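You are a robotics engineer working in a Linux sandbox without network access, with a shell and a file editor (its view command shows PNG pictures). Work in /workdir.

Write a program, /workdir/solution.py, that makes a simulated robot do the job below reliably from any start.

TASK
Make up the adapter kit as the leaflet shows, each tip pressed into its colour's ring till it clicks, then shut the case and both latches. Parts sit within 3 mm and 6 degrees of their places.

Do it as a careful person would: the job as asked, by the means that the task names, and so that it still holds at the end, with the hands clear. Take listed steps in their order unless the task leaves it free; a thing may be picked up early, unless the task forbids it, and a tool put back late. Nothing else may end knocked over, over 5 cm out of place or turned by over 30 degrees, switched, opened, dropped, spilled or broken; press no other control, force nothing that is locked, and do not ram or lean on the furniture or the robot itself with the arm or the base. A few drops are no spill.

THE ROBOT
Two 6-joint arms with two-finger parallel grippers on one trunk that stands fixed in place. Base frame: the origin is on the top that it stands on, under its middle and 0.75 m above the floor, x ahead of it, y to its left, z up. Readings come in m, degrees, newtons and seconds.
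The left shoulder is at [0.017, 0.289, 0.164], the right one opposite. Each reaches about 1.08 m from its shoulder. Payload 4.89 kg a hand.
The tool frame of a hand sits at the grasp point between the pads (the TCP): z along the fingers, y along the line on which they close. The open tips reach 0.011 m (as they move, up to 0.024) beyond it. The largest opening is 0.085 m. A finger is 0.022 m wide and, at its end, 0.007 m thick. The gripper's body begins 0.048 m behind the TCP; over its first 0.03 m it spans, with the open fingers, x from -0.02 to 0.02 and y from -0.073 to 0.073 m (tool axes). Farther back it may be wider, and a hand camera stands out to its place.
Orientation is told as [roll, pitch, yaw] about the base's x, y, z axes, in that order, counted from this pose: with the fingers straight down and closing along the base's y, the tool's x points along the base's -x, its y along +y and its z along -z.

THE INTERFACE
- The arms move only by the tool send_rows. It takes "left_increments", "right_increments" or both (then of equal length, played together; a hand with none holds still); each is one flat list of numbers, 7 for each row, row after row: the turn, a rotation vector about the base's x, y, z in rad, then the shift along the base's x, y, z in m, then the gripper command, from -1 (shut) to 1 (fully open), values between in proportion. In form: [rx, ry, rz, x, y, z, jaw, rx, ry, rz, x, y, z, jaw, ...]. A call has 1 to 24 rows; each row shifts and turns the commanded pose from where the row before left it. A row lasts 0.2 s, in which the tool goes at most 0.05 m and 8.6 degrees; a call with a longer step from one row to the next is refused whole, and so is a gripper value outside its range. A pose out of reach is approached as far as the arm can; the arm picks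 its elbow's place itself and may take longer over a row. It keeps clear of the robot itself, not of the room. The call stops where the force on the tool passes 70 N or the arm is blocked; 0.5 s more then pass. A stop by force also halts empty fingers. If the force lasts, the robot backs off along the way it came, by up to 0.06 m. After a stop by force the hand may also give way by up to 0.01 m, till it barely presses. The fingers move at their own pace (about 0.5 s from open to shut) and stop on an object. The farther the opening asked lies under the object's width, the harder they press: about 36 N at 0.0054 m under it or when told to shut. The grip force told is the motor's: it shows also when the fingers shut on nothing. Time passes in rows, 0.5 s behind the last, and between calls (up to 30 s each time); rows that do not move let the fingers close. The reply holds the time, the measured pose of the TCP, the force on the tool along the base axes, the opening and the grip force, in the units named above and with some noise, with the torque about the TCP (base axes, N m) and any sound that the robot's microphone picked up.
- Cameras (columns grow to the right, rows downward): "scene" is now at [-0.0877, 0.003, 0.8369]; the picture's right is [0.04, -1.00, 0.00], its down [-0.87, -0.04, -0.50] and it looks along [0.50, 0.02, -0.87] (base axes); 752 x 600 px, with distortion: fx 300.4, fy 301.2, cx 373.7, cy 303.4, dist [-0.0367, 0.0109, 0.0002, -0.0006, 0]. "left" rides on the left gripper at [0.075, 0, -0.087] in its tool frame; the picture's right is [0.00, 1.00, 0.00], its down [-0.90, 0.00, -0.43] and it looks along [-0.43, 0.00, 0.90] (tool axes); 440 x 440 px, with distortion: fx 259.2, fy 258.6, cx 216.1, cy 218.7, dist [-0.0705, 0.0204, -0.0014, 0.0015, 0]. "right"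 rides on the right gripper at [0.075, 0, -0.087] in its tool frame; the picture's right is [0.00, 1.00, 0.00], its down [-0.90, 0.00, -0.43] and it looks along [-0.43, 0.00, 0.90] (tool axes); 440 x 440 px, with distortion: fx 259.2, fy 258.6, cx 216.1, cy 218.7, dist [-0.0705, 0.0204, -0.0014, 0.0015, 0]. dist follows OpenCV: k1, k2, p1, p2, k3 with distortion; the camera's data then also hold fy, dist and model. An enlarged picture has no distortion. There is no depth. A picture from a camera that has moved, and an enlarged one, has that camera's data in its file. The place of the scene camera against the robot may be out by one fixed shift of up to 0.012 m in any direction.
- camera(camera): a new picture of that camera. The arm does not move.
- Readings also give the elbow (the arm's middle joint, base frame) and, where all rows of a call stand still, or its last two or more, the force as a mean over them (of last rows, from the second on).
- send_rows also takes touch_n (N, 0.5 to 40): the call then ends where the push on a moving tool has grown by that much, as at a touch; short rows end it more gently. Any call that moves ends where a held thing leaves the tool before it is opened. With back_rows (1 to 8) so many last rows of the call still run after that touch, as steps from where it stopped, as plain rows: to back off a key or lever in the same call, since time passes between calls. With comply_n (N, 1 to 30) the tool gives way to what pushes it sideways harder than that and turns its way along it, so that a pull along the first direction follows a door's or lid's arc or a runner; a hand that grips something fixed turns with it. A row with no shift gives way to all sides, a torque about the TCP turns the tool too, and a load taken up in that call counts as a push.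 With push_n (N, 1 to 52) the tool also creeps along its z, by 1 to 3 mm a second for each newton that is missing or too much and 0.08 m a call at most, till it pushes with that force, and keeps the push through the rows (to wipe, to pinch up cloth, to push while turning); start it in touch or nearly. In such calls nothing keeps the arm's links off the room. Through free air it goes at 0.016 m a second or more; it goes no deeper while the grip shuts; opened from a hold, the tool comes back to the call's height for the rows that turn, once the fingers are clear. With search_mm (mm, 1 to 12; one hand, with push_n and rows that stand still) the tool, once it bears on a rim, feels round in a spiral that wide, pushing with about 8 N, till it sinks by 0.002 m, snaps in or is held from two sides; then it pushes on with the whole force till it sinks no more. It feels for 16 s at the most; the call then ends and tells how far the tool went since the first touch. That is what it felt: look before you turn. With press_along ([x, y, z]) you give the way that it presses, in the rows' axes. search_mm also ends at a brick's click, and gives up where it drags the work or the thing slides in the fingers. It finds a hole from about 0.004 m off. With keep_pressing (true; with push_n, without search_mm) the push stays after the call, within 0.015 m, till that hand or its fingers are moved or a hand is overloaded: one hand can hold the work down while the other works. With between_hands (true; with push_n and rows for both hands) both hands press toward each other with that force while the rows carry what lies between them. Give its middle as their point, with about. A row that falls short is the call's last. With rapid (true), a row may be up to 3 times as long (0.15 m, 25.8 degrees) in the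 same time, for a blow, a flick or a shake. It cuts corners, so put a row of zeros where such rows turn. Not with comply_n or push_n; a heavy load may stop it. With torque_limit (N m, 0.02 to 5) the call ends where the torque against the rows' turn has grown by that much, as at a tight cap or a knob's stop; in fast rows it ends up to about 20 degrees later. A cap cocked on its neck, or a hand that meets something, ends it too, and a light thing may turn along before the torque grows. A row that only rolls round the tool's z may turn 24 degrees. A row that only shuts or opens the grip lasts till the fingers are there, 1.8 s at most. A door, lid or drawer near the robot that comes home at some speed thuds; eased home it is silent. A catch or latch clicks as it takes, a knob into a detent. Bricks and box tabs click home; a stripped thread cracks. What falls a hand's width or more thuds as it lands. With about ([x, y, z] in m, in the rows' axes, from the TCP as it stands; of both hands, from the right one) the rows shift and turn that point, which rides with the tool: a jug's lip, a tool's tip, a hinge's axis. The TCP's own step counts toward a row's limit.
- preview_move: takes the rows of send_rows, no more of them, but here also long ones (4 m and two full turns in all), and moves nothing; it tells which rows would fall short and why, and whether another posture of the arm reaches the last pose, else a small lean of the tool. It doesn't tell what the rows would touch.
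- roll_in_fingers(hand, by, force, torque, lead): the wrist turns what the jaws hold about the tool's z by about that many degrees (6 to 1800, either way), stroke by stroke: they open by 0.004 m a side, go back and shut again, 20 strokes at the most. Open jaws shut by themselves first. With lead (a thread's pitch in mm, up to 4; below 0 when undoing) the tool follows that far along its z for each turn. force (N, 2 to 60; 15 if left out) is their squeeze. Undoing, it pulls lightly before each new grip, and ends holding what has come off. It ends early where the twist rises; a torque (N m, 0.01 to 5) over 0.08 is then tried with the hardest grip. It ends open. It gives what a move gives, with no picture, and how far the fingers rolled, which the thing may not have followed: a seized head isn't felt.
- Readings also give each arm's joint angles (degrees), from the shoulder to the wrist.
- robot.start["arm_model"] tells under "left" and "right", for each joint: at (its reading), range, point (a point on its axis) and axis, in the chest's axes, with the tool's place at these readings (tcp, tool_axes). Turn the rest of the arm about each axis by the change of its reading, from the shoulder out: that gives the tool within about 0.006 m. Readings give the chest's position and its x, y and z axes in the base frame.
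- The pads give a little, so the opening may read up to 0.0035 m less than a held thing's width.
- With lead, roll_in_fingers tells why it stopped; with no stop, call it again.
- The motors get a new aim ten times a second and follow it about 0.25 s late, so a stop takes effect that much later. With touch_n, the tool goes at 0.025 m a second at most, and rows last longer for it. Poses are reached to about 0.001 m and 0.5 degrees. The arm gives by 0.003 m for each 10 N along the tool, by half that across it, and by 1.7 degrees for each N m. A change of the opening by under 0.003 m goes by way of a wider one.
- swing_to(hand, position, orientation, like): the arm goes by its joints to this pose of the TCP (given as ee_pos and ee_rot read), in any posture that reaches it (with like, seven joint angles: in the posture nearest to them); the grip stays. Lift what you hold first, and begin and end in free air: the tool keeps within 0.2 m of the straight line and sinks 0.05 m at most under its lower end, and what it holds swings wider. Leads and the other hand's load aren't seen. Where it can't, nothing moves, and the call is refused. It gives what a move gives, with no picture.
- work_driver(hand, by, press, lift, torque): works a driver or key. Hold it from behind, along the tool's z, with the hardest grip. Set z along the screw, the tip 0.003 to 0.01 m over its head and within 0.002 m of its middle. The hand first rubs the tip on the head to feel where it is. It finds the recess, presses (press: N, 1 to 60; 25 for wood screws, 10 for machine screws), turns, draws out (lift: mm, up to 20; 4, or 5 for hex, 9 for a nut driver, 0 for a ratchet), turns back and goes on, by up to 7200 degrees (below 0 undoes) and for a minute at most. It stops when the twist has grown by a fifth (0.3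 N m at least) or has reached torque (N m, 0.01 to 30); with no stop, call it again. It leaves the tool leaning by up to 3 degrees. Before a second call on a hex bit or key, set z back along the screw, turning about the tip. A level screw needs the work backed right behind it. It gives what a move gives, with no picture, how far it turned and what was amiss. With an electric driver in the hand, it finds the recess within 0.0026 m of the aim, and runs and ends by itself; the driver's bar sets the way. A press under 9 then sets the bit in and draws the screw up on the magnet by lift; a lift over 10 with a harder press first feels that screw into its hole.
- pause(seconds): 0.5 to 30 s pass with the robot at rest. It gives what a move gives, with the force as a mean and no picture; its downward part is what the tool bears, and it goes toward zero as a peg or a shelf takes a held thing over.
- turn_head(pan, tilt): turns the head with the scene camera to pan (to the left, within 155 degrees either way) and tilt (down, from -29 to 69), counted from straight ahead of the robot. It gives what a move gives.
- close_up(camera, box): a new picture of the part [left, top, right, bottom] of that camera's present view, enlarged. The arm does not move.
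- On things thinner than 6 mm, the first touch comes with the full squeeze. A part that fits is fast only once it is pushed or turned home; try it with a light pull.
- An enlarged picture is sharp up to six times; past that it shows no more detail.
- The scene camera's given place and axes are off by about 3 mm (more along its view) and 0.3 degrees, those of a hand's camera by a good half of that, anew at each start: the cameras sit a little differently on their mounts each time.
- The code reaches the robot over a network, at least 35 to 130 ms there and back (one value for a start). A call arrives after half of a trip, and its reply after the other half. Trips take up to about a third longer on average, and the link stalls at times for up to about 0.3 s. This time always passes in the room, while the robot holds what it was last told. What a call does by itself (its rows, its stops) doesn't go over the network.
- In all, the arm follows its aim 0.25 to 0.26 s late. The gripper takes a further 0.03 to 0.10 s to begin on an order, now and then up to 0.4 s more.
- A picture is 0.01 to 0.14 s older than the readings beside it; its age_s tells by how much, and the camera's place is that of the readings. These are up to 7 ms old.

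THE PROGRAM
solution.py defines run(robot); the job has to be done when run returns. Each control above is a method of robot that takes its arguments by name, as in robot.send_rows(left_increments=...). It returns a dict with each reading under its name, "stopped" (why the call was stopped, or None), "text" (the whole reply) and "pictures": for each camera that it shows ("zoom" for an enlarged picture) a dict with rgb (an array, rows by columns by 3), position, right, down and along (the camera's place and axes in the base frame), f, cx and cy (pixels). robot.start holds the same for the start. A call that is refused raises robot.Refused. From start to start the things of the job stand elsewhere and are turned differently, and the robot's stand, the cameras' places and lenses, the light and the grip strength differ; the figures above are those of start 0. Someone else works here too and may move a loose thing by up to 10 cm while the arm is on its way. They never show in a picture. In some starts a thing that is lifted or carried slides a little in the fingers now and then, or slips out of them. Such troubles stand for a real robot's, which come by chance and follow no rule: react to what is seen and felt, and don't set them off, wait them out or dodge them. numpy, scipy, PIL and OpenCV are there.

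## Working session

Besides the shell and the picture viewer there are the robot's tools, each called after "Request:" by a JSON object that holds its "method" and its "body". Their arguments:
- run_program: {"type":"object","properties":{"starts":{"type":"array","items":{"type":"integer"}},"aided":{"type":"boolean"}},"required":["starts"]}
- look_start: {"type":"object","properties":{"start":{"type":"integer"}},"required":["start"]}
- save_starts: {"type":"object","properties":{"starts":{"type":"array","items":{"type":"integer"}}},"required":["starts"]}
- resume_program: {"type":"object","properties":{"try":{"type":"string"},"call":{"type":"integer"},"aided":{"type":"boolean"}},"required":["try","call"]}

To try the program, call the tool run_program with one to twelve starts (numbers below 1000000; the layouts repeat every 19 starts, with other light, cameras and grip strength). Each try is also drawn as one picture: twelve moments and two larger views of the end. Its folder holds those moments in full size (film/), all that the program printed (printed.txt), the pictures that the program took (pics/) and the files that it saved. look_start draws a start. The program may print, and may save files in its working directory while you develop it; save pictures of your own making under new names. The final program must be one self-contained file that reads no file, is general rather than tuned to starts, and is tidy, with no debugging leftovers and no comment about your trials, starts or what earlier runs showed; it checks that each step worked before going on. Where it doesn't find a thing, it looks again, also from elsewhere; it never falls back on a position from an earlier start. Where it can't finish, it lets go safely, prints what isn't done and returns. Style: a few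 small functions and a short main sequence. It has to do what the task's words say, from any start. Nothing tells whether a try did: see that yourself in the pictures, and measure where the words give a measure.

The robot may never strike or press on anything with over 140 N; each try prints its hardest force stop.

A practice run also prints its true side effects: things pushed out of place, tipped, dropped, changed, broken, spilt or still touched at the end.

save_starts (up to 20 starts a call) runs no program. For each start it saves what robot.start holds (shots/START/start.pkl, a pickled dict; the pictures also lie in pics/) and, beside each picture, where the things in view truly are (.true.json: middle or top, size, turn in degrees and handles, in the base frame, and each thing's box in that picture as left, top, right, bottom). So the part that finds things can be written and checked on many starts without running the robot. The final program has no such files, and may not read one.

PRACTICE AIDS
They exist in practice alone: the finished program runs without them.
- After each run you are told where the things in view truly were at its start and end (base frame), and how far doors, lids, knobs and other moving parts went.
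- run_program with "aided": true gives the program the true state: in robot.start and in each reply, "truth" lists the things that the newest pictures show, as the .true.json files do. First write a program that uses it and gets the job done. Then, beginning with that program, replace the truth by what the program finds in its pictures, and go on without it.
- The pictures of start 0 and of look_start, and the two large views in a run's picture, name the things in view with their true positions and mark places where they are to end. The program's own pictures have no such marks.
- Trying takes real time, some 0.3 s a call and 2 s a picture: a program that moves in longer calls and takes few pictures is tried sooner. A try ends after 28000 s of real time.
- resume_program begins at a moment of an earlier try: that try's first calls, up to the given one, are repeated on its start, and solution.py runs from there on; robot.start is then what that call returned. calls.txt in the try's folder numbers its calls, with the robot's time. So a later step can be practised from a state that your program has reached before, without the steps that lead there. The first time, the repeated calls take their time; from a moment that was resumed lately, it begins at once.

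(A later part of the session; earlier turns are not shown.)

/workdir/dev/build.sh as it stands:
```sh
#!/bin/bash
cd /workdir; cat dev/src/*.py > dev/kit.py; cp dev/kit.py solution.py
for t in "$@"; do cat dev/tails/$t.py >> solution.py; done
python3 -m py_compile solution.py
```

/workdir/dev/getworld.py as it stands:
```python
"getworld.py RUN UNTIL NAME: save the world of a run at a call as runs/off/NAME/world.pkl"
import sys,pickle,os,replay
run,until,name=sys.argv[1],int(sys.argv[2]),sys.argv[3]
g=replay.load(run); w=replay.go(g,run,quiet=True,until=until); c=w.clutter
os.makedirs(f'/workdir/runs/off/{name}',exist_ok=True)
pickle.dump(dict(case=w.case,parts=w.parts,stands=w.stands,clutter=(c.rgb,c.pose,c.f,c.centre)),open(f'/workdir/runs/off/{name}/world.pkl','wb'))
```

```bash
cd /workdir/runs; for s in 2 11 14 17 18; do echo == $s; cat 028_start$s/printed.txt; sed -n '/EXTRA seated/,$p' 028_start$s/log.txt | grep -v "recognise\|inspect (\|    play" | cut -c1-170; done | head -170
```

```text
== 2
the UK has slipped out of the fingers
the fingers did not get hold of the pink
real 1743 cpu 197 calls 573 troubles 3
 465  910 EXTRA seated
 469  916     found lead 0.56 truth-belief [-0.6, -0.2, -0.3] tilt 0/0 yaw 86.0/86
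 473  923     found brick 0.7 truth-belief [0.7, 0.1, -0.4] tilt 0/0 yaw 87.0/-93
 477  930     found UK 0.75 truth-belief [-0.3, -0.1, -0.3] tilt 0/0 yaw -94.0/-94
 483  946     found EU 0.66 truth-belief [-0.5, -0.8, 0.5] tilt 0/0 yaw -94.0/-94
 487  957     found US 0.76 truth-belief [-0.7, -0.7, -0.3] tilt 0/0 yaw 86.0/-94
 491  962     found AU 0.73 truth-belief [-0.2, 0.2, 0.3] tilt 0/0 yaw -94.0/-94
 495  969     found car plug 0.64 truth-belief [-0.2, 0.3, 0.2] tilt 0/0 yaw -94.0/-93
 499  974     found pink 0.53 truth-belief [-0.7, -0.4, 1.2] tilt 0/0 yaw 3.0/4
 503  980     found red 0.66 truth-belief [0.3, -1.0, -0.9] tilt 0/0 yaw -139.0/91
 507  985     found orange 0.57 truth-belief [-0.5, 0.4, 2.2] tilt 0/0 yaw 161.0/-88
 511  990     found yellow 0.58 truth-belief [-0.1, 0.6, 1.2] tilt 0/0 yaw 162.0/-90
 517 1001     found white 0.5 truth-belief [0.3, -0.2, 1.2] tilt 1/0 yaw -69.0/-7
 521 1009     found black 0.7 
 525 1014     found green 0.66 truth-belief [-0.4, -0.4, 1.2] tilt 0/0 yaw -57.0/95
 529 1018     found teal 0.68 truth-belief [0.1, -0.5, 1.2] tilt 0/0 yaw 99.0/91
 533 1024     found blue 0.66 truth-belief [0.6, -0.2, 1.2] tilt 0/0 yaw -136.0/-89
 537 1028     found purple 0.65 truth-belief [-0.0, -0.6, 1.2] tilt 1/0 yaw 71.0/87
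 537 1028 EXTRA end
 540 1037 lower (right,[571.0 50.9 194.2 y-4 t180],3) -> -0.0 
 543 1045     send_rows {'touch_n': 8} stopped: stopped in row 13 (right hand): the force on the tool changed by as much as was asked []
 543 1045 lower (right,[278.2 70.3 87.7 y-4 t180],8) -> 0.0 
 544 1046 shut_lid (_) -> True 
 551 1051 find_shut_case (_,[278.2 70.3 -0.0 y-94 t0]) -> ([279.3 71.9 -0.0 y-94 t0],0.703) 
 551 1051 look_over (_) -> None 3s
 551 1051 EXTRA shut [278.2 70.3 -0.0 y-94 t0] truth-belief [-0.1, -0.2] yaw -94.0/-93.8
 554 1063 lower (left,[200.7 155.6 27.5 y176 t180],3) -> -0.001 
 556 1067     send_rows {} stopped: None ['heard: click']
 558 1069 shut_latch (_,-80) -> True 
 561 1079 lower (left,[190.1 -4.0 27.5 y-4 t180],3) -> -0.0 
 564 1084     send_rows {} stopped: None ['heard: click']
 566 1086 shut_latch (_,80) -> True 
 573 1091 find_shut_case (_,[278.2 70.3 -0.0 y-94 t0]) -> ([279.4 71.8 -0.0 y-94 t0],0.654) 
 573 1091 look_over (_) -> None 3s
 573 1091 EXTRA shut [278.2 70.3 -0.0 y-94 t0] truth-belief [-0.1, -0.2] yaw -94.0/-93.8
== 11
real 1592 cpu 143 calls 505 troubles 0
 400  806 EXTRA seated
 404  811     found lead 0.57 truth-belief [0.3, 0.3, -0.3] tilt 0/0 yaw 84.0/83
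 408  817     found brick 0.67 truth-belief [0.7, 0.1, -0.4] tilt 0/0 yaw 84.0/-96
 412  822     found UK 0.74 truth-belief [0.5, -0.5, -0.3] tilt 0/0 yaw -97.0/-97
 416  829     found EU 0.78 truth-belief [-0.0, 0.2, 0.5] tilt 0/0 yaw 84.0/-97
 420  835     found US 0.76 truth-belief [-0.8, -0.1, -0.3] tilt 0/0 yaw -96.0/84
 424  841     found AU 0.79 truth-belief [-0.0, -0.1, 0.3] tilt 0/0 yaw -96.0/-96
 428  846     found car plug 0.71 truth-belief [-0.2, 0.1, 0.2] tilt 0/0 yaw -96.0/-96
 432  852     found pink 0.57 truth-belief [0.5, 0.3, 1.2] tilt 1/0 yaw -148.0/4
 436  856     found red 0.68 truth-belief [-0.2, 0.1, 1.2] tilt 0/0 yaw 95.0/-0
 440  861     found orange 0.63 truth-belief [0.1, 0.2, 1.2] tilt 0/0 yaw 74.0/82
 444  866     found yellow 0.62 truth-belief [0.3, -0.5, 1.2] tilt 0/0 yaw 114.0/78
 448  871     found white 0.53 truth-belief [0.6, -0.3, 1.2] tilt 1/0 yaw -25.0/-75
 452  878     found black 0.66 
 456  882     found green 0.64 
 460  887     found teal 0.67 truth-belief [0.2, -0.8, 1.2] tilt 0/0 yaw 34.0/-102
 464  892     found blue 0.64 truth-belief [0.2, -1.1, 1.2] tilt 2/0 yaw 72.0/-86
 468  897     found purple 0.64 truth-belief [-0.2, -0.4, 1.2] tilt 1/0 yaw -76.0/-98
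 468  897 EXTRA end
 471  906 lower (right,[553.5 33.8 194.2 y174 t180],3) -> 0.001 
 474  914     send_rows {'touch_n': 8} stopped: stopped in row 13 (right hand): the force on the tool changed by as much as was asked []
 474  914 lower (right,[261.8 66.4 87.7 y174 t180],8) -> 0.0 
 475  915 shut_lid (_) -> True 
 482  919 find_shut_case (_,[261.8 66.4 -0.0 y-96 t0]) -> ([262.9 67.9 -0.0 y-96 t0],0.661) 
 482  919 look_over (_) -> None 4s
 482  919 EXTRA shut [261.8 66.4 -0.0 y-96 t0] truth-belief [-0.5, -0.5] yaw -96.0/-96.4
 485  931 lower (left,[188.2 155.2 27.5 y174 t180],3) -> 0.0 
 488  936     send_rows {} stopped: None ['heard: click']
 490  938 shut_latch (_,-80) -> True 
 493  948 lower (left,[170.4 -3.8 27.5 y-6 t180],3) -> -0.001 
 496  953     send_rows {} stopped: None ['heard: click']
 498  955 shut_latch (_,80) -> True 
 505  960 find_shut_case (_,[261.8 66.4 -0.0 y-96 t0]) -> ([263.1 67.9 -0.0 y-96 t0],0.632) 
 505  960 look_over (_) -> None 3s
 505  960 EXTRA shut [261.8 66.4 -0.0 y-96 t0] truth-belief [-0.5, -0.5] yaw -96.0/-96.4
== 14
real 1590 cpu 191 calls 474 troubles 0
 363  742 EXTRA seated
 367  748     found lead 0.48 truth-belief [0.6, 0.1, -0.3] tilt 0/0 yaw -90.0/-90
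 371  755     found brick 0.71 truth-belief [-0.1, 0.2, -0.4] tilt 0/0 yaw 90.0/90
 375  762     found UK 0.74 truth-belief [-0.2, -0.0, -0.3] tilt 0/0 yaw -90.0/-90
 379  768     found EU 0.72 truth-belief [0.0, 0.0, 0.5] tilt 0/0 yaw 90.0/90
 385  781     found US 0.71 truth-belief [0.4, -0.4, -0.3] tilt 0/0 yaw -90.0/-90
 391  798     found AU 0.62 truth-belief [0.1, 0.5, 0.3] tilt 0/0 yaw -90.0/-90
 395  811     found car plug 0.63 truth-belief [0.8, 0.4, 0.2] tilt 0/0 yaw -90.0/-90
 399  816     found pink 0.53 truth-belief [0.1, -0.4, 1.2] tilt 0/0 yaw 123.0/0
 403  823     found red 0.62 truth-belief [-0.1, 0.1, 1.2] tilt 1/0 yaw 69.0/-75
 407  828     found orange 0.58 truth-belief [-0.1, 0.4, 1.2] tilt 0/0 yaw -85.0/13
 411  833     found yellow 0.57 truth-belief [-0.2, 0.2, 1.2] tilt 0/0 yaw -101.0/-79
 419  852     found white 0.44 truth-belief [-0.9, -1.0, 1.2] tilt 1/0 yaw 98.0/0
 423  864     found black 0.61 truth-belief [-0.5, -0.7, 1.2] tilt 0/0 yaw -12.0/-96
 427  868     found green 0.64 truth-belief [-0.1, -0.6, 1.2] tilt 0/0 yaw -131.0/-82
 431  872     found teal 0.65 truth-belief [-0.3, -0.7, 1.2] tilt 0/0 yaw 70.0/-79
 435  877     found blue 0.65 truth-belief [-0.3, -1.0, 1.2] tilt 1/0 yaw -99.0/-58
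 439  881     found purple 0.57 truth-belief [-0.2, -1.0, 1.2] tilt 0/0 yaw 125.0/98
 439  881 EXTRA end
 442  890 lower (right,[536.6 100.0 194.2 y180 t180],3) -> 0.0 
 445  898     send_rows {'touch_n': 8} stopped: stopped in row 13 (right hand): the force on the tool changed by as much as was asked []
 445  898 lower (right,[243.2 100.2 87.7 y180 t180],8) -> 0.0 
 446  900 shut_lid (_) -> True 
 453  903 find_shut_case (_,[243.2 100.2 -0.0 y-90 t0]) -> ([243.9 98.6 -0.0 y-90 t0],0.685) 
 453  903 look_over (_) -> None 3s
 453  903 EXTRA shut [243.2 100.2 -0.0 y-90 t0] truth-belief [-0.2, -0.2] yaw -90.0/-90.1
 456  916 lower (right,[160.2 180.3 27.5 y-0 t180],3) -> -0.0 
 458  920     send_rows {} stopped: None ['heard: click']
 460  922 shut_latch (_,-80) -> True 
 463  928 lower (right,[160.1 20.3 27.5 y-0 t180],3) -> 0.0 
 465  932     send_rows {} stopped: None ['heard: click']
 467  935 shut_latch (_,80) -> True 
 474  940 find_shut_case (_,[243.2 100.2 -0.0 y-90 t0]) -> ([243.9 98.5 -0.0 y-90 t0],0.654) 
 474  940 look_over (_) -> None 3s
 474  940 EXTRA shut [243.2 100.2 -0.0 y-90 t0] truth-belief [-0.2, -0.2] yaw -90.0/-90.1
== 17
the fingers did not get hold of the pink
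the fingers did not get hold of the teal
real 1465 cpu 162 calls 484 troubles 2
 370  708 EXTRA seated
 374  712     found lead 0.55 truth-belief [0.4, 0.4, -0.3] tilt 0/0 yaw 91.0/-89
 378  719     found brick 0.66 truth-belief [0.1, 0.4, -0.4] tilt 0/0 yaw -89.0/-89
 384  732     found UK 0.68 truth-belief [0.4, 1.1, -0.3] tilt 0/0 yaw -89.0/-89
 388  741     found EU 0.79 truth-belief [-0.3, 1.0, 0.5] tilt 0/0 yaw 91.0/-89
 392  748     found US 0.7 truth-belief [0.4, 0.8, -0.3] tilt 0/0 yaw -89.0/91
 396  754     found AU 0.75 truth-belief [-0.1, 0.7, 0.3] tilt 0/0 yaw -90.0/-90
 400  760     found car plug 0.65 truth-belief [0.4, 0.4, 0.2] tilt 0/0 yaw -89.0/-89
 404  765     found pink 0.54 truth-belief [0.5, -0.3, 1.2] tilt 0/0 yaw 168.0/1
 408  770     found red 0.62 truth-belief [0.4, 0.1, 1.2] tilt 0/0 yaw -55.0/8
 412  774     found orange 0.55 truth-belief [-0.6, 0.0, 1.2] tilt 0/0 yaw 64.0/96
 416  778     found yellow 0.55 truth-belief [-0.6, -0.2, 1.2] tilt 0/0 yaw 8.0/91
 426  801     found white 0.43 truth-belief [-0.3, 0.1, 1.2] tilt 1/0 yaw -117.0/-1
 430  812     found black 0.64 
 434  816     found green 0.61 truth-belief [-0.2, 0.2, 1.2] tilt 0/0 yaw 98.0/-80
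 438  821     found teal 0.63 truth-belief [0.0, 0.7, 1.2] tilt 1/0 yaw 7.0/99
 442  825     found blue 0.62 truth-belief [0.5, -0.0, 1.2] tilt 0/0 yaw 169.0/-90
 446  829     found purple 0.57 truth-belief [-0.4, 0.3, 1.2] tilt 0/0 yaw -2.0/-1
 446  829 EXTRA end
 449  839 lower (right,[584.4 52.1 194.2 y-179 t180],3) -> 0.001 
 452  846 lower (right,[291.0 49.4 87.7 y-179 t180],8) -> 0.0 
 453  847 shut_lid (_) -> True 
 460  851 find_shut_case (_,[291.0 49.4 -0.0 y-89 t0]) -> ([292.2 50.9 -0.0 y-89 t0],0.702) 
 460  851 look_over (_) -> None 3s
 460  851 EXTRA shut [291.0 49.4 -0.0 y-89 t0] truth-belief [-0.0, 0.1] yaw -89.0/-89.5
 463  862 lower (left,[207.2 128.6 27.5 y-179 t180],3) -> 0.001 
 467  867     send_rows {} stopped: None ['heard: click']
 469  870 shut_latch (_,-80) -> True 
 472  876 lower (left,[208.7 -31.4 27.5 y-179 t180],3) -> 0.0 
 475  880     send_rows {} stopped: None ['heard: click']
 477  882 shut_latch (_,80) -> True 
 484  886 find_shut_case (_,[291.0 49.4 -0.0 y-89 t0]) -> ([293.5 51.1 -0.0 y-90 t0],0.644) 
 484  886 look_over (_) -> None 3s
 484  886 EXTRA shut [291.0 49.4 -0.0 y-89 t0] truth-belief [1.0, 0.1] yaw -90.0/-89.5
== 18
the fingers did not get hold of the white
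real 1627 cpu 138 calls 517 troubles 1
 409  814 EXTRA seated
 413  818     found lead 0.57 truth-belief [0.8, -0.3, -0.3] tilt 0/0 yaw 90.0/91
 417  825     found brick 0.68 truth-belief [0.2, -0.2, -0.4] tilt 0/0 yaw 90.0/-90
 421  831     found UK 0.73 truth-belief [0.6, -0.2, -0.3] tilt 0/0 yaw -90.0/-90
 425  838     found EU 0.76 truth-belief [0.2, 0.3, 0.5] tilt 0/0 yaw -90.0/-90
 429  844     found US 0.75 truth-belief [0.6, -0.2, -0.3] tilt 0/0 yaw -90.0/-90
 433  851     found AU 0.72 truth-belief [0.1, 0.1, 0.3] tilt 0/0 yaw -90.0/-90
 437  858     found car plug 0.66 truth-belief [0.2, 0.6, 0.2] tilt 0/0 yaw -89.0/-90
 443  871     found pink 0.53 truth-belief [-0.1, -0.7, 1.2] tilt 0/0 yaw -18.0/52
 447  878     found red 0.7 truth-belief [0.4, -0.5, 1.2] tilt 0/0 yaw 87.0/-81
 451  882     found orange 0.63 truth-belief [0.4, -0.4, 1.2] tilt 0/0 yaw -157.0/120
 455  888     found yellow 0.59 truth-belief [0.5, -0.4, 1.2] tilt 0/0 yaw -39.0/-89
 461  900     found white 0.48 truth-belief [0.2, -0.5, 1.2] tilt 1/0 yaw 19.0/-99
 465  908     found black 0.66 truth-belief [0.5, 0.0, 1.2] tilt 1/0 yaw 90.0/-82
 469  914     found green 0.68 truth-belief [-0.3, -0.5, 1.2] tilt 0/0 yaw 81.0/-84
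 473  919     found teal 0.67 truth-belief [0.3, -0.7, 1.2] tilt 1/0 yaw 148.0/3
```

```bash
cd /workdir/runs; for s in 2 17 18; do echo == $s; grep -n -B9 -A7 "TROUBLE the fingers" 028_start$s/log.txt | cut -c1-200; done
```

```text
== 2
226- 291  579     fit shows pink [0.9, -0.9, 0.0] [0.0, -0.0, 0.4] [0.5] truth-belief [-0.5, -0.4, 0.5] tilt 0/0 yaw -137.0/-1
227- 291  579     rate pink 0.44
228- 293  583     send_rows {'touch_n': 3} stopped: stopped in row 11 (left hand): the force on the tool changed by as much as was asked []
229- 293  583     play l 11 {'touch_n': 3} False miss [0.1, 0.3, 2.7] F [-0.1, 0.4, 0.3] open 0.0168
230- 293  583 lower (left,[210.5 -333.6 36.8 y14 t180],3) -> 0.003 
231- 299  591 recognise ((pink),(_,_),[210.5 -333.6 21.5 y-1 t0],..) -> ((0.505,pink,[210.7 -334.0 21.5 y11 t0],..),0.164) 
232- 301  596 recognise ((pink),(_,_,_),[210.7 -334.0 21.5 y11 t0],..) -> ((0.509,pink,[210.6 -334.0 21.5 y-8 t0],..),0.146) 
233- 301  596     found pink 0.51 truth-belief [-0.6, 0.0, 0.5] tilt 0/0 yaw -137.0/-8
234- 301  596 inspect (_,pink,[210.5 -333.6 21.5 y-1 t0]) -> (0.509,pink,[210.6 -334.0 21.5 y-8 t0],..) 5s
235: 301  596 take (_,pink,Plan(left 0.6+1.2+1.9 p0 w12 o17)) TROUBLE the fingers did not get hold of the pink
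236- 301  596 choose (_,pink) -> (Plan(left 0.7+1.1+2.0 p10 w12 o17),True) 
237- 301  596 next_move (_,..) -> (pink,Plan(left 0.7+1.1+2.0 p10 w12 o17),True) 
238- 303  606     fit shows pink [1.0, -0.2, 0.0] [0.0, -0.0, -0.1] [0.42] truth-belief [-0.6, 0.0, 0.5] tilt 0/0 yaw -137.0/-8
239- 303  606     rate pink 0.39
240- 305  609     play l 11 {'touch_n': 3} True miss [-0.1, -0.0, -0.6] F [-0.6, -0.1, -0.3] open 0.0168
241- 305  609 lower (left,[209.1 -335.2 38.3 y37 t170],3) -> -0.001 
242- 307  612 take (_,pink,Plan(left 0.7+1.1+2.0 p10 w12 o17)) -> None 
== 17
196- 212  432 next_move (_,..) -> (pink,Plan(left 0.6+1.0+1.9 p0 w12 o17),True) 
197- 215  441     fit shows pink [0.5, -0.5, 0.0] [0.0, -0.0, -0.5] [0.5] truth-belief [0.0, 0.8, 0.5] tilt 0/0 yaw -21.0/17
198- 215  441     rate pink 0.44
199- 217  446     send_rows {'touch_n': 3} stopped: stopped in row 11 (left hand): the force on the tool changed by as much as was asked []
200- 217  446     play l 11 {'touch_n': 3} False miss [-0.5, 0.1, 3.3] F [0.2, -0.2, 1.0] open 0.0173
201- 217  446 lower (left,[211.0 -323.8 36.8 y17 t180],3) -> 0.003 
202- 223  453 recognise ((pink),(_,_),[211.0 -323.8 21.5 y17 t0],..) -> ((0.531,pink,[211.6 -323.6 21.5 y8 t0],..),0.143) 
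203- 223  453     found pink 0.53 truth-belief [-0.6, 0.6, 0.5] tilt 0/0 yaw -21.0/8
204- 223  453 inspect (_,pink,[211.0 -323.8 21.5 y17 t0]) -> (0.531,pink,[211.6 -323.6 21.5 y8 t0],..) 
205: 223  453 take (_,pink,Plan(left 0.6+1.0+1.9 p0 w12 o17)) TROUBLE the fingers did not get hold of the pink
206- 223  453 choose (_,pink) -> (Plan(left 0.6+0.9+1.9 p0 w12 o26),True) 
207- 223  453 next_move (_,..) -> (pink,Plan(left 0.6+0.9+1.9 p0 w12 o26),True) 
208- 225  460     fit shows pink [-0.1, 0.1, 0.0] [-0.0, -0.0, -0.8] [0.48] truth-belief [-0.6, 0.6, 0.5] tilt 0/0 yaw -21.0/8
209- 225  460     rate pink 0.49
210- 227  463     play l 11 {'touch_n': 3} True miss [-0.0, 0.5, 1.0] F [-0.1, -0.4, 0.0] open 0.026
211- 227  463 lower (left,[211.6 -323.6 36.8 y-7 t180],3) -> 0.001 
212- 229  466 take (_,pink,Plan(left 0.6+0.9+1.9 p0 w12 o26)) -> None 
--
334- 319  625 next_move (_,(teal,blue,purple)) -> (teal,Plan(right 0.6+0.8+2.2 p0 w12 o20),True) 
335- 321  630     fit shows teal [-0.2, -0.3, 0.0] [-0.0, 0.0, 1.1] [0.58] truth-belief [0.0, 0.6, 0.5] tilt 0/0 yaw -70.0/7
336- 321  630     rate teal 0.52
337- 323  634     send_rows {'touch_n': 3} stopped: stopped in row 11 (right hand): the force on the tool changed by as much as was asked []
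338- 323  634     play r 11 {'touch_n': 3} False miss [0.8, 0.2, 3.0] F [0.3, -0.2, 0.1] open 0.02
339- 323  634 lower (right,[206.0 -176.6 36.8 y-143 t180],3) -> 0.003 
340- 329  639 recognise ((teal),(_,_),[206.0 -176.6 21.5 y7 t0],..) -> ((0.622,teal,[206.2 -176.7 21.5 y1 t0],..),0.222) 
341- 329  639     found teal 0.62 truth-belief [-0.2, 0.7, 0.5] tilt 0/0 yaw -70.0/1
342- 329  639 inspect (_,teal,[206.0 -176.6 21.5 y7 t0]) -> (0.622,teal,[206.2 -176.7 21.5 y1 t0],..) 
343: 329  639 take (_,teal,Plan(right 0.6+0.8+2.2 p0 w12 o20)) TROUBLE the fingers did not get hold of the teal
344- 329  639 choose (_,teal) -> (Plan(right 0.6+0.6+2.2 p0 w12 o26),True) 
345- 329  639 next_move (_,(teal,blue,purple)) -> (teal,Plan(right 0.6+0.6+2.2 p0 w12 o26),True) 
346- 331  644     fit shows teal [-0.5, 0.3, 0.0] [-0.0, 0.0, 1.1] [0.55] truth-belief [-0.2, 0.7, 0.5] tilt 0/0 yaw -70.0/1
347- 331  644     rate teal 0.51
348- 333  648     play r 11 {'touch_n': 3} True miss [-1.0, 0.4, 0.5] F [0.8, 0.6, -0.4] open 0.026
349- 333  648 lower (right,[206.2 -176.7 36.8 y-164 t180],3) -> 0.001 
350- 335  650 take (_,teal,Plan(right 0.6+0.6+2.2 p0 w12 o26)) -> None 
== 18
299- 294  592 seat_part (_,right,yellow,_) -> None 
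300- 294  592 choose (_,white) -> (Plan(left 0.9+1.8+1.7 p90 w12 o26),False) 
301- 294  592 next_move (_,(white)) -> (white,Plan(left 0.9+1.8+1.7 p90 w12 o26),False) 
302- 298  606     fit shows white [0.1, -0.4, 0.0] [0.0, -0.0, 0.7] [0.52] truth-belief [-0.0, -0.8, 0.1] tilt 90/90 yaw 109.0/-71
303- 298  606     rate white 0.48
304- 300  610     play l 11 {'touch_n': 3} True miss [1.8, -0.1, -0.7] F [0.0, -0.2, -0.4] open 0.0258
305- 300  610 lower (left,[274.1 -410.1 26.1 y19 t180],3) -> -0.001 
306- 307  619 recognise ((white),(_,_),[275.7 -409.5 5.9 y-71 t90],..) -> ((0.0,white,[275.9 -409.5 7.4 y-66 t90],..),0.0) 
307- 307  619 inspect (_,white,[275.7 -409.5 5.9 y-71 t90]) -> None 
308: 307  619 take (_,white,Plan(left 0.9+1.8+1.7 p90 w12 o26)) TROUBLE the fingers did not get hold of the white
309- 315  627 look_over (_) -> None 5s
310- 319  641 recognise ((white),(_,_),[262.4 -336.6 19.0 y60 t0],..) -> ((0.597,white,[268.1 -340.7 5.9 y-25 t90],..),0.198) 
311- 319  641     found white 0.6 truth-belief [0.1, 0.2, 0.1] tilt 90/90 yaw 155.0/-25
312- 319  641 inspect (_,white,[262.4 -336.6 19.0 y60 t0]) -> (0.597,white,[268.1 -340.7 5.9 y-25 t90],..) 
313- 319  641 survey (_,(white)) -> None 
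314- 319  641 find_again (_,(white)) -> None 6s
315- 319  641 choose (_,white) -> (Plan(left 2.7+3.4+4.3 p60 w12 o20),True) 
```

```bash
cd /workdir/runs; tail -75 028_start15/log.txt | cut -c1-200
```

```text
 344  698     fit shows purple [0.8, 0.1, 0.0] [-0.0, 0.0, -0.5] [0.49] truth-belief [0.2, 0.3, 0.1] tilt 90/90 yaw -90.0/-91
 344  698     rate purple 0.49
 346  702     play l 11 {'touch_n': 3} True miss [1.0, 0.2, 0.2] F [0.0, 0.3, 0.6] open 0.0292
 346  702 lower (left,[155.1 -292.5 28.1 y11 t165],3) -> 0.0 
 348  704 take (_,purple,Plan(left 8.7+2.7+2.4 p105 w15 o29)) -> None 
 349  706 carry (left,purple,[52.143, 28.969, 87.292, 102.056, 85.131, -161.464]) TROUBLE the purple has slipped out of the fingers
 349  706 set_down (_,left,purple,_) TROUBLE the purple has slipped out of the fingers
 350  707     send_rows {} stopped: stopped in row 1 (left hand): the held thing left the tool []
 358  714 look_over (_) -> None 5s
 362  728 recognise ((purple),(_,_),[332.7 -156.1 19.0 y120 t0],..) -> ((0.649,purple,[331.6 -155.5 22.0 y121 t90],..),0.312) 
 362  728     found purple 0.65 truth-belief [-0.0, -0.2, 0.0] tilt 90/90 yaw -150.0/121
 362  728 inspect (_,purple,[332.7 -156.1 19.0 y120 t0]) -> (0.649,purple,[331.6 -155.5 22.0 y121 t90],..) 
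 362  728 survey (_,(purple)) -> None 
 362  728 find_again (_,(purple)) -> None 6s
 362  728 choose (_,purple) -> (Plan(right 0.9+1.7+1.7 p90 w12 o26),False) 8s
 362  728 next_move (_,(purple)) -> (purple,Plan(right 0.9+1.7+1.7 p90 w12 o26),False) 8s
 364  739     fit shows purple [0.3, -0.1, 0.0] [0.0, 0.0, -0.9] [0.52] truth-belief [-0.0, -0.2, 0.0] tilt 90/90 yaw -150.0/121
 364  739     rate purple 0.51
 366  742     play r 11 {'touch_n': 3} True miss [0.6, -0.8, 0.0] F [-0.4, 1.0, 0.1] open 0.0263
 366  742 lower (right,[332.4 -157.0 42.1 y120 t180],3) -> 0.0 
 368  745 take (_,purple,Plan(right 0.9+1.7+1.7 p90 w12 o26)) -> None 
 369  746 carry (right,purple,[28.162, -9.318, 136.939, 127.621, 90.0, 73.162]) -> None 
 371  750     send_rows {'touch_n': 2.5} stopped: stopped in row 13 (right hand): the force on the tool changed by as much as was asked []
 371  750     play r 13 {'touch_n': 2.5} False miss [-0.3, -0.0, 3.1] F [0.0, -0.5, -0.4] open 0.0125
 371  750 lower (right,[298.7 -141.3 42.3 y135 t180],2.5) -> 0.0 
 377  756 recognise ((purple),(_,_),[296.5 -139.5 22.0 y-108 t90],..) -> ((0.659,purple,[296.5 -139.1 21.9 y-136 t90],..),0.319) 
 377  756     found purple 0.66 truth-belief [0.0, -0.3, 0.1] tilt 90/90 yaw -135.0/-136
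 377  756 inspect (_,purple,[296.5 -139.5 22.0 y-108 t90]) -> (0.659,purple,[296.5 -139.1 21.9 y-136 t90],..) 
 377  756 set_down (_,right,purple,_) -> None 
 377  756 choose (_,purple) -> (Plan(right 2.3+5.3+1.9 p20 w12 o26),True) 
 377  756 next_move (_,(purple)) -> (purple,Plan(right 2.3+5.3+1.9 p20 w12 o26),True) 
 379  765     fit shows purple [0.2, -0.4, 0.0] [0.0, 0.0, -0.3] [0.48] truth-belief [0.0, -0.3, 0.1] tilt 90/90 yaw -135.0/-136
 379  765     rate purple 0.49
 381  768     send_rows {'touch_n': 3} stopped: stopped in row 9 (right hand): the force on the tool changed by as much as was asked []
 381  768     play r 11 {'touch_n': 3} False miss [-0.1, 0.3, 6.6] F [0.2, -1.2, 1.4] open 0.0263
 381  768 lower (right,[281.8 -124.0 36.3 y-46 t110],3) -> 0.007 
 387  774 recognise ((purple),(_,_),[296.5 -139.1 21.9 y-136 t90],..) -> ((0.663,purple,[296.4 -139.6 22.0 y44 t90],..),0.315) 
 387  774     found purple 0.66 truth-belief [0.1, 0.2, 0.0] tilt 90/90 yaw -135.0/44
 387  774 inspect (_,purple,[296.5 -139.1 21.9 y-136 t90]) -> (0.663,purple,[296.4 -139.6 22.0 y44 t90],..) 
 387  774 take (_,purple,Plan(right 2.3+5.3+1.9 p20 w12 o26)) TROUBLE the fingers did not get hold of the purple
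 387  774 choose (_,purple) -> (Plan(right 2.3+9.2+1.9 p20 w12 o26),True) 7s
 387  774 next_move (_,(purple)) -> (purple,Plan(right 2.3+9.2+1.9 p20 w12 o26),True) 7s
 389  786     fit shows purple [0.3, -0.1, 0.0] [0.0, 0.0, -0.4] [0.5] truth-belief [0.1, 0.2, 0.0] tilt 90/90 yaw -135.0/44
 389  786     rate purple 0.48
 391  789     send_rows {'touch_n': 3} stopped: stopped in row 9 (right hand): the force on the tool changed by as much as was asked []
 391  789     play r 11 {'touch_n': 3} False miss [-0.6, -0.4, 6.9] F [0.5, 0.1, 0.4] open 0.0263
 391  789 lower (right,[281.7 -124.6 36.3 y-46 t110],3) -> 0.007 
 397  795 recognise ((purple),(_,_),[296.4 -139.6 22.0 y44 t90],..) -> ((0.641,purple,[296.6 -139.7 21.9 y45 t90],..),0.299) 
 397  795     found purple 0.64 truth-belief [-0.1, 0.3, 0.1] tilt 90/90 yaw -135.0/45
 397  795 inspect (_,purple,[296.4 -139.6 22.0 y44 t90]) -> (0.641,purple,[296.6 -139.7 21.9 y45 t90],..) 
 397  795 take (_,purple,Plan(right 2.3+9.2+1.9 p20 w12 o26)) TROUBLE the fingers did not get hold of the purple
 397  795 choose (_,purple) -> (Plan(right 2.3+13.0+1.9 p20 w12 o26),True) 8s
 397  795 next_move (_,(purple)) -> (purple,Plan(right 2.3+13.0+1.9 p20 w12 o26),True) 8s
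 399  807     fit shows purple [-0.1, -0.1, 0.0] [0.0, -0.0, -0.1] [0.46] truth-belief [-0.1, 0.3, 0.1] tilt 90/90 yaw -135.0/45
 399  807     rate purple 0.48
 401  811     send_rows {'touch_n': 3} stopped: stopped in row 9 (right hand): the force on the tool changed by as much as was asked []
 401  811     play r 11 {'touch_n': 3} False miss [0.4, -1.0, 6.7] F [-0.7, 0.8, 0.3] open 0.0263
 401  811 lower (right,[281.7 -124.8 36.3 y-45 t110],3) -> 0.007 
 407  817 recognise ((purple),(_,_),[296.6 -139.7 21.9 y45 t90],..) -> ((0.613,purple,[296.3 -139.7 21.9 y-135 t90],..),0.276) 
 407  817     found purple 0.61 truth-belief [0.1, 0.2, 0.1] tilt 90/90 yaw -135.0/-135
 407  817 inspect (_,purple,[296.6 -139.7 21.9 y45 t90]) -> (0.613,purple,[296.3 -139.7 21.9 y-135 t90],..) 
 407  817 take (_,purple,Plan(right 2.3+13.0+1.9 p20 w12 o26)) TROUBLE the fingers did not get hold of the purple
 407  817 choose (_,purple) -> (Plan(right 2.3+17.0+1.9 p20 w12 o26),True) 8s
 407  817 choose (_,purple) -> (Plan(right 0.9+1.7+1.7 p90 w12 o26),False) 7s
 407  817 next_move (_,(purple)) -> (purple,Plan(right 2.3+17.0+1.9 p20 w12 o26),True) 15s
 409  836     fit shows purple [0.5, 0.1, 0.0] [0.0, 0.0, -1.3] [0.5] truth-belief [0.1, 0.2, 0.1] tilt 90/90 yaw -135.0/-135
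 409  836     rate purple 0.47
 411  839     send_rows {'touch_n': 3} stopped: stopped in row 8 (right hand): the force on the tool changed by as much as was asked []
 411  839     play r 11 {'touch_n': 3} False miss [-0.1, 0.6, 6.9] F [-0.1, -0.1, 0.9] open 0.0263
 411  839 lower (right,[281.3 -124.8 36.3 y-45 t110],3) -> 0.007 
 417  846 recognise ((purple),(_,_),[296.3 -139.7 21.9 y-135 t90],..) -> ((0.665,purple,[296.5 -139.3 21.9 y-136 t90],..),0.32) 
 417  846     found purple 0.66 truth-belief [-0.0, -0.1, 0.1] tilt 90/90 yaw -135.0/-136
 417  846 inspect (_,purple,[296.3 -139.7 21.9 y-135 t90]) -> (0.665,purple,[296.5 -139.3 21.9 y-136 t90],..) 
 417  846 take (_,purple,Plan(right 2.3+17.0+1.9 p20 w12 o26)) TROUBLE the fingers did not get hold of the purple
 417  846 pack (_,..) TROUBLE a step of the leaflet cannot be finished
```

View /workdir/runs/028_start15/film.png

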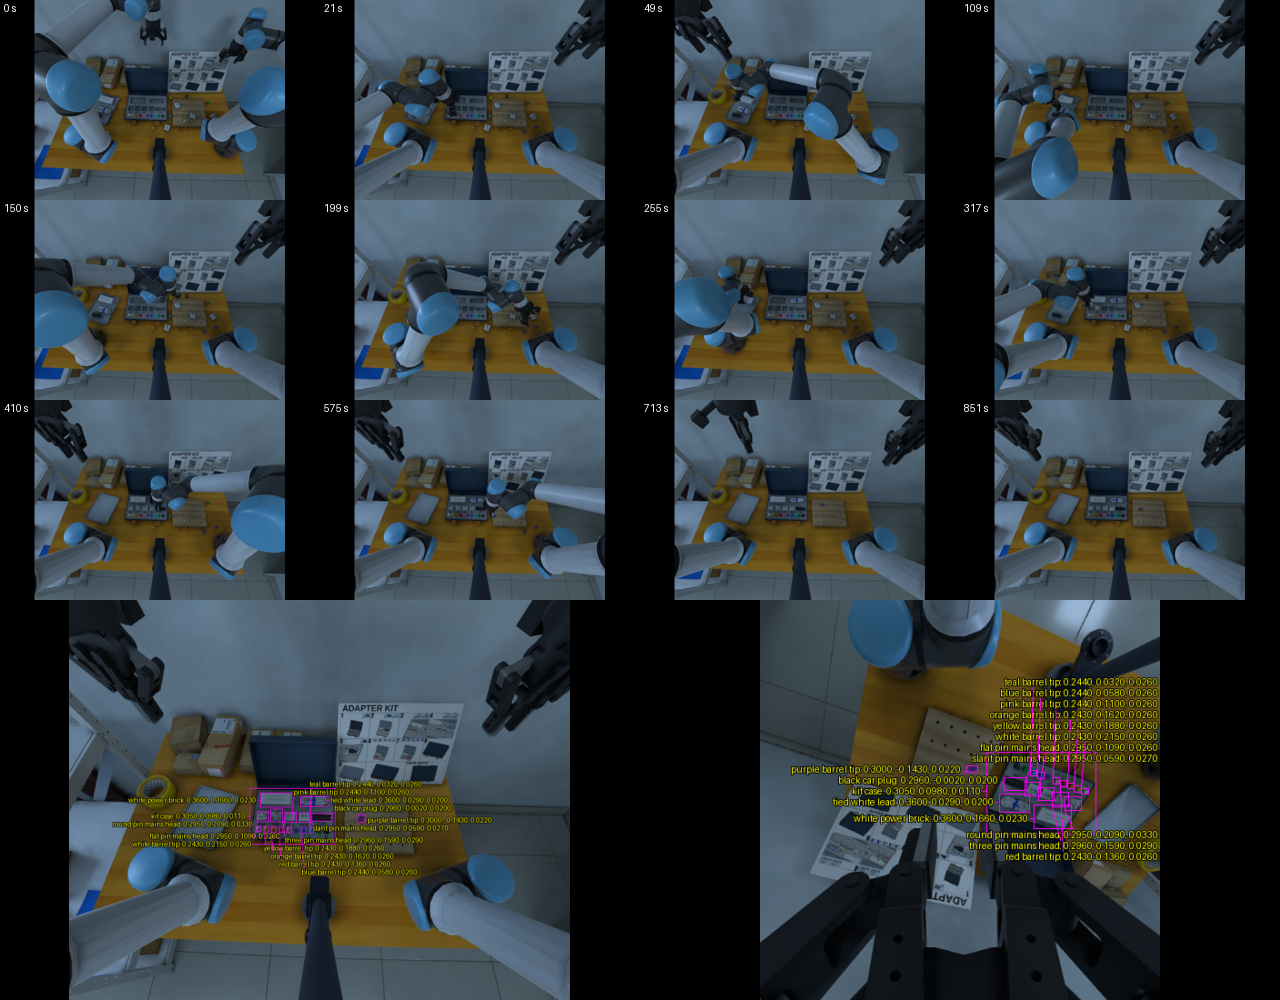

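```bash
cd /workdir/dev; export OMP_NUM_THREADS=1; cat top.py near.py calls.py common.py; ./build.sh full extra dbg; timeout 560 python3 getworld.py 028_start15 379 purple15
```

```text
from mock import *
def top(w,centre,half=0.2,extra=(),name='o.png',size=900):
    im=np.full((size,size,3),255,np.uint8); k=size/2/half
    def px(p): return np.int32(np.c_[size/2-(p[:,1]-centre[1])*k,size/2-(p[:,0]-centre[0])*k])
    g=np.stack(np.meshgrid(centre[0]+half-np.arange(size)/k,centre[1]+half-np.arange(size)/k,[0],indexing='ij'),-1)[:,:,0]
    im[w.clutter.sample(w.clutter.project(g))[...,0]<0]=(255,220,180)
    for c in sorted(corners(w.boxes()),key=lambda c:c[:,2].max()):
        z=c[:,2].max(); cv2.polylines(im,[cv2.convexHull(px(c))],True,(int(min(z*4000,255)),0,int(max(255-z*4000,0))),1)
    for n,p in w.parts.items(): cv2.putText(im,n,tuple(int(x) for x in px(p[None,:3,3])[0]),0,0.4,(0,0,0),1)
    for c in extra: cv2.polylines(im,[cv2.convexHull(px(c))],True,(0,170,0),1)
    f='/workdir/out/'+name
    if os.path.exists(f): os.remove(f)
    save(name,im)
from diag import *
def nearest(w,n,count=25):
    A=Access(w,n,w.parts[n],TAKING); res=[]; G=grips(n); print(np.isfinite(A.leaning).sum())
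    for k,sp in np.argwhere(np.isfinite(A.leaning)):
        T=A.tools[k,sp]; wd=G[k].width; B=A.near+[BOTTOM]
        def g(T,op):
            s=separations(apply(T,gripper_skin(op)),B); i,j=np.unravel_index(s.argmin(),s.shape); return round(s.min()*1000,1),int(i),np.round(gripper_skin(op)[j]*1000).astype(int).tolist()
        m=min([g(T,wd),g(T,wd+0.005)]+[g(above(T,h),wd+0.005) for h in (0.012,0.03,0.06)])
        res.append((m,k,sp))
    for m,k,sp in sorted(res,reverse=True)[:count]:
        T=A.tools[k,sp]; arms=[]
        for arm in w.arms:
            q=[arm_joints(arm.side,x) for x in (T,above(T))]
            if all(x is not None for x in q):
                a,b=[terms(arm,x,arm.other(True),A.boxes) for x in q]; t={x:min(a[x],b[x]) for x in a}; key=min(t,key=t.get); arms.append((arm.side,key,round(t[key]*1000)))
        print(m,round(G[k].cost,1),G[k].width,np.round(T[:3,2],2),round(w.from_clutter(apply(T,gripper_skin(0.02))).min()*1000),arms)
if __name__=='__main__':
    w=world('off/9',9)
    for m in ORDER[:ORDER.index('green')]: w.parts[m]=w.case@seat(m)
    w.parts['green']=shift(0.395,-0.11,0.006)@turn('z',176+90)@turn('y',90)@shift(z=0.005)
    nearest(w,'green')
"calls.py RUN a b: raw calls"
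import pickle,sys,numpy as np
s,calls=pickle.load(open(f'/workdir/runs/{sys.argv[1]}/tape.pkl','rb'))
for i in range(int(sys.argv[2])-1,min(int(sys.argv[3]),len(calls))):
    n,k,c=calls[i]; a='left' if 'left_increments' in k else 'right'
    if n!='send_rows': print(i+1,n,k); continue
    print(i+1,a[0],{x:(len(b)//7 if 'incr' in x else b) for x,b in k.items()},c.get('time'),'o',c.get(a+'_opening'),c.get(a+'_grasp_force'),c.get(a+'_ee_pos'),c.get(a+'_ee_rot'),'F',c.get(a+'_wrist_force'),'q',c.get(a+'_joint angles'),str(c.get('stopped'))[:70])
    if len(sys.argv)>4: print('   ',' | '.join(l for l in c['text'].splitlines() if not l.startswith(('left_','right_','time','chest','head','truth')))[:600])
import numpy as np, cv2, pickle, json, glob, os
def load_start(s):
    return pickle.load(open(f'/workdir/shots/{s}/start.pkl','rb'))
def truth(s):
    t={}
    for c in ['scene','left','right']:
        for x in json.load(open(f'/workdir/shots/{s}/pics/000_{c}.true.json'))['things']: t[x['name']]=x
    return t
def load_pic(path):
    p=json.load(open(path.replace('.png','.json')))
    for k in ['position','right','down','along','dist']:
        if k in p: p[k]=np.array(p[k])
    p['rgb']=cv2.imread(path)[:,:,::-1].copy()
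    return p
def project(p,P):
    P=np.asarray(P,float)-p['position']
    z=P@p['along']; x=P@p['right']/z; y=P@p['down']/z
    if p.get('dist') is not None:
        k1,k2,p1,p2,k3=p['dist']; r2=x*x+y*y; g=1+k1*r2+k2*r2*r2+k3*r2**3
        x,y=x*g+2*p1*x*y+p2*(r2+2*x*x), y*g+p1*(r2+2*y*y)+2*p2*x*y
    return np.stack([p['f']*x+p['cx'],p.get('fy',p['f'])*y+p['cy']],-1)-0.5
def ortho(p,x0,x1,y0,y1,res,z=0):
    xs=np.arange(x1,x0,-res); ys=np.arange(y1,y0,-res)
    X,Y=np.meshgrid(xs,ys,indexing='ij')
    uv=project(p,np.stack([X,Y,np.full_like(X,z)],-1)).astype(np.float32)
    return cv2.remap(p['rgb'],uv[...,0],uv[...,1],cv2.INTER_CUBIC)
def save(name,rgb): cv2.imwrite('/workdir/out/'+name,np.ascontiguousarray(rgb[:,:,::-1]))
def tile(ims,cols):
    h=max(i.shape[0] for i in ims); w=max(i.shape[1] for i in ims)
    rows=-(-len(ims)//cols); o=np.zeros((rows*h,cols*w,3),np.uint8)
    for k,i in enumerate(ims): o[k//cols*h:k//cols*h+i.shape[0],k%cols*w:k%cols*w+i.shape[1]]=i
    return o
from scipy.spatial.transform import Rotation as Rot
def fix(p,x):
    A=np.stack([p['right'],p['down'],p['along']],1); q=dict(p)
    q['position']=p['position']+A@x[:3]; B=A@Rot.from_rotvec(x[3:6]).as_matrix()
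    q['right'],q['down'],q['along']=B.T; return q
def runpic(r,i): return load_pic(glob.glob(f'/workdir/runs/{r:03d}_*/pics/{i:03d}_*.png')[0])
def plane(p,o,ex,ey,x0,x1,y0,y1,res,gain=1.5,grid=10,lines=True):
    "view on plane o+X ex+Y ey (mm) with a grid"
    xs=np.arange(x0,x1,res); ys=np.arange(y1,y0,-res); X,Y=np.meshgrid(xs,ys)
    P=np.array(o)+X[...,None]*np.array(ex)/1000+Y[...,None]*np.array(ey)/1000
    uv=project(p,P).astype(np.float32)
    im=cv2.remap(p['rgb'],uv[...,0],uv[...,1],cv2.INTER_CUBIC)
    if not grid: return im
    im=np.clip(im*gain,0,255).astype(np.uint8).copy()
    for k in range(int(np.ceil(x0/grid))*grid,int(x1),grid):
        u=int(round((k-x0)/res)); im[::(6 if lines else 9999),u:u+1]=(255,0,0); cv2.putText(im,str(k),(u-8,10),0,0.35,(255,255,0),1)
    for k in range(int(np.ceil(y0/grid))*grid,int(y1),grid):
        v=int(round((y1-k)/res)); im[v:v+1,::(6 if lines else 9999)]=(255,0,0); cv2.putText(im,str(k),(1,v+4),0,0.35,(255,255,0),1)
    return im
def data(s):
    import kit
    f=sorted(glob.glob(f'/workdir/runs/*_start{s}/**/data.pkl',recursive=True))[-1]
    D=pickle.load(open(f,'rb')); out={'truth':D.pop('truth')}; S=load_start(s)
    off={a:np.array(S['pictures'][a]['position'])-S[a+'_ee_pos']-Rot.from_euler('xyz',S[a+'_ee_rot'],degrees=True).apply([-0.075,0,0.0872]) for a in('left','right')}
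    for k,vs in D.items():
        out[k]=[]
        for v in vs:
            w=kit.View(v['rgb'],v['pose'],v['f'],v['centre'],v['covers']); w.side=v.get('side'); out[k].append(w)
            if w.side: w.pose=kit.shift(*-off[w.side])@w.pose
    return out
def u8(im,g=1.5): return np.clip(im*g,0,255).astype(np.uint8).copy()
def mosaic(views,res=0.0007):
    from kit import shift,View
    eye=views[0].eye; pose=shift(*eye); pose[:3,:3]=[[0,-1,0],[-1,0,0],[0,0,-1]]
    W,H=int(1.16/res),int(0.58/res)
    out=View(np.zeros((H,W,3)),pose,eye[2]/res,((0.58-eye[1])/res,(0.66-eye[0])/res))
    v,u=np.mgrid[:H,:W]; P=np.stack([0.66-v*res,0.58-u*res,0*u],-1)
    for b in (-6,0):
      for w in views:
        px=w.project(P); ok=w.inside(px,b); out.rgb[ok]=w.sample(px)[ok]
    return out
def draw(im,shape,pose,view,col=(255,0,255),k=1,pitch=0.0008):
    from kit import outline,apply
    p,n,o=outline(shape,pose,view,pitch)
    for u in (view.project(apply(pose,p))+0.5)*k-0.5:
        x,y=int(round(u[0])),int(round(u[1]))
        if 0<=x<im.shape[1] and 0<=y<im.shape[0]: im[y,x]=col
    return im
def caldata(s,mos=True):
    C=pickle.load(open('/workdir/dev/cal.pkl','rb'))[s]; D=data(s)
    for k,vs in D.items():
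        if k not in('truth','scene'):
            for w in vs: w.pose=w.pose@C[w.side]; w.white=C['white_'+w.side]
    if mos: m=mosaic(D['scene']); m.pose=C['scene']; m.white=C['white_scene']; D['mosaic']=m
    D['case']=C['case_right']
    return D
NAME={'white power brick':'brick','tied white lead':'lead','black car plug':'car plug','round pin mains head':'EU','three pin mains head':'UK','flat pin mains head':'US','slant pin mains head':'AU',**{c+' barrel tip':c for c in 'white yellow orange red pink purple blue teal green black'.split()}}
def paintimg(view):
    import kit
    M,b=kit.paints(view); im=np.zeros(view.rgb.shape,np.uint8)
    for k,m in M.items(): im[m]=np.clip(np.array(kit.PAINT[k])*140,0,255)
    return im
the purple has slipped out of the fingers
real 123 cpu 123 calls 379 troubles 0
stop: end of tape
```

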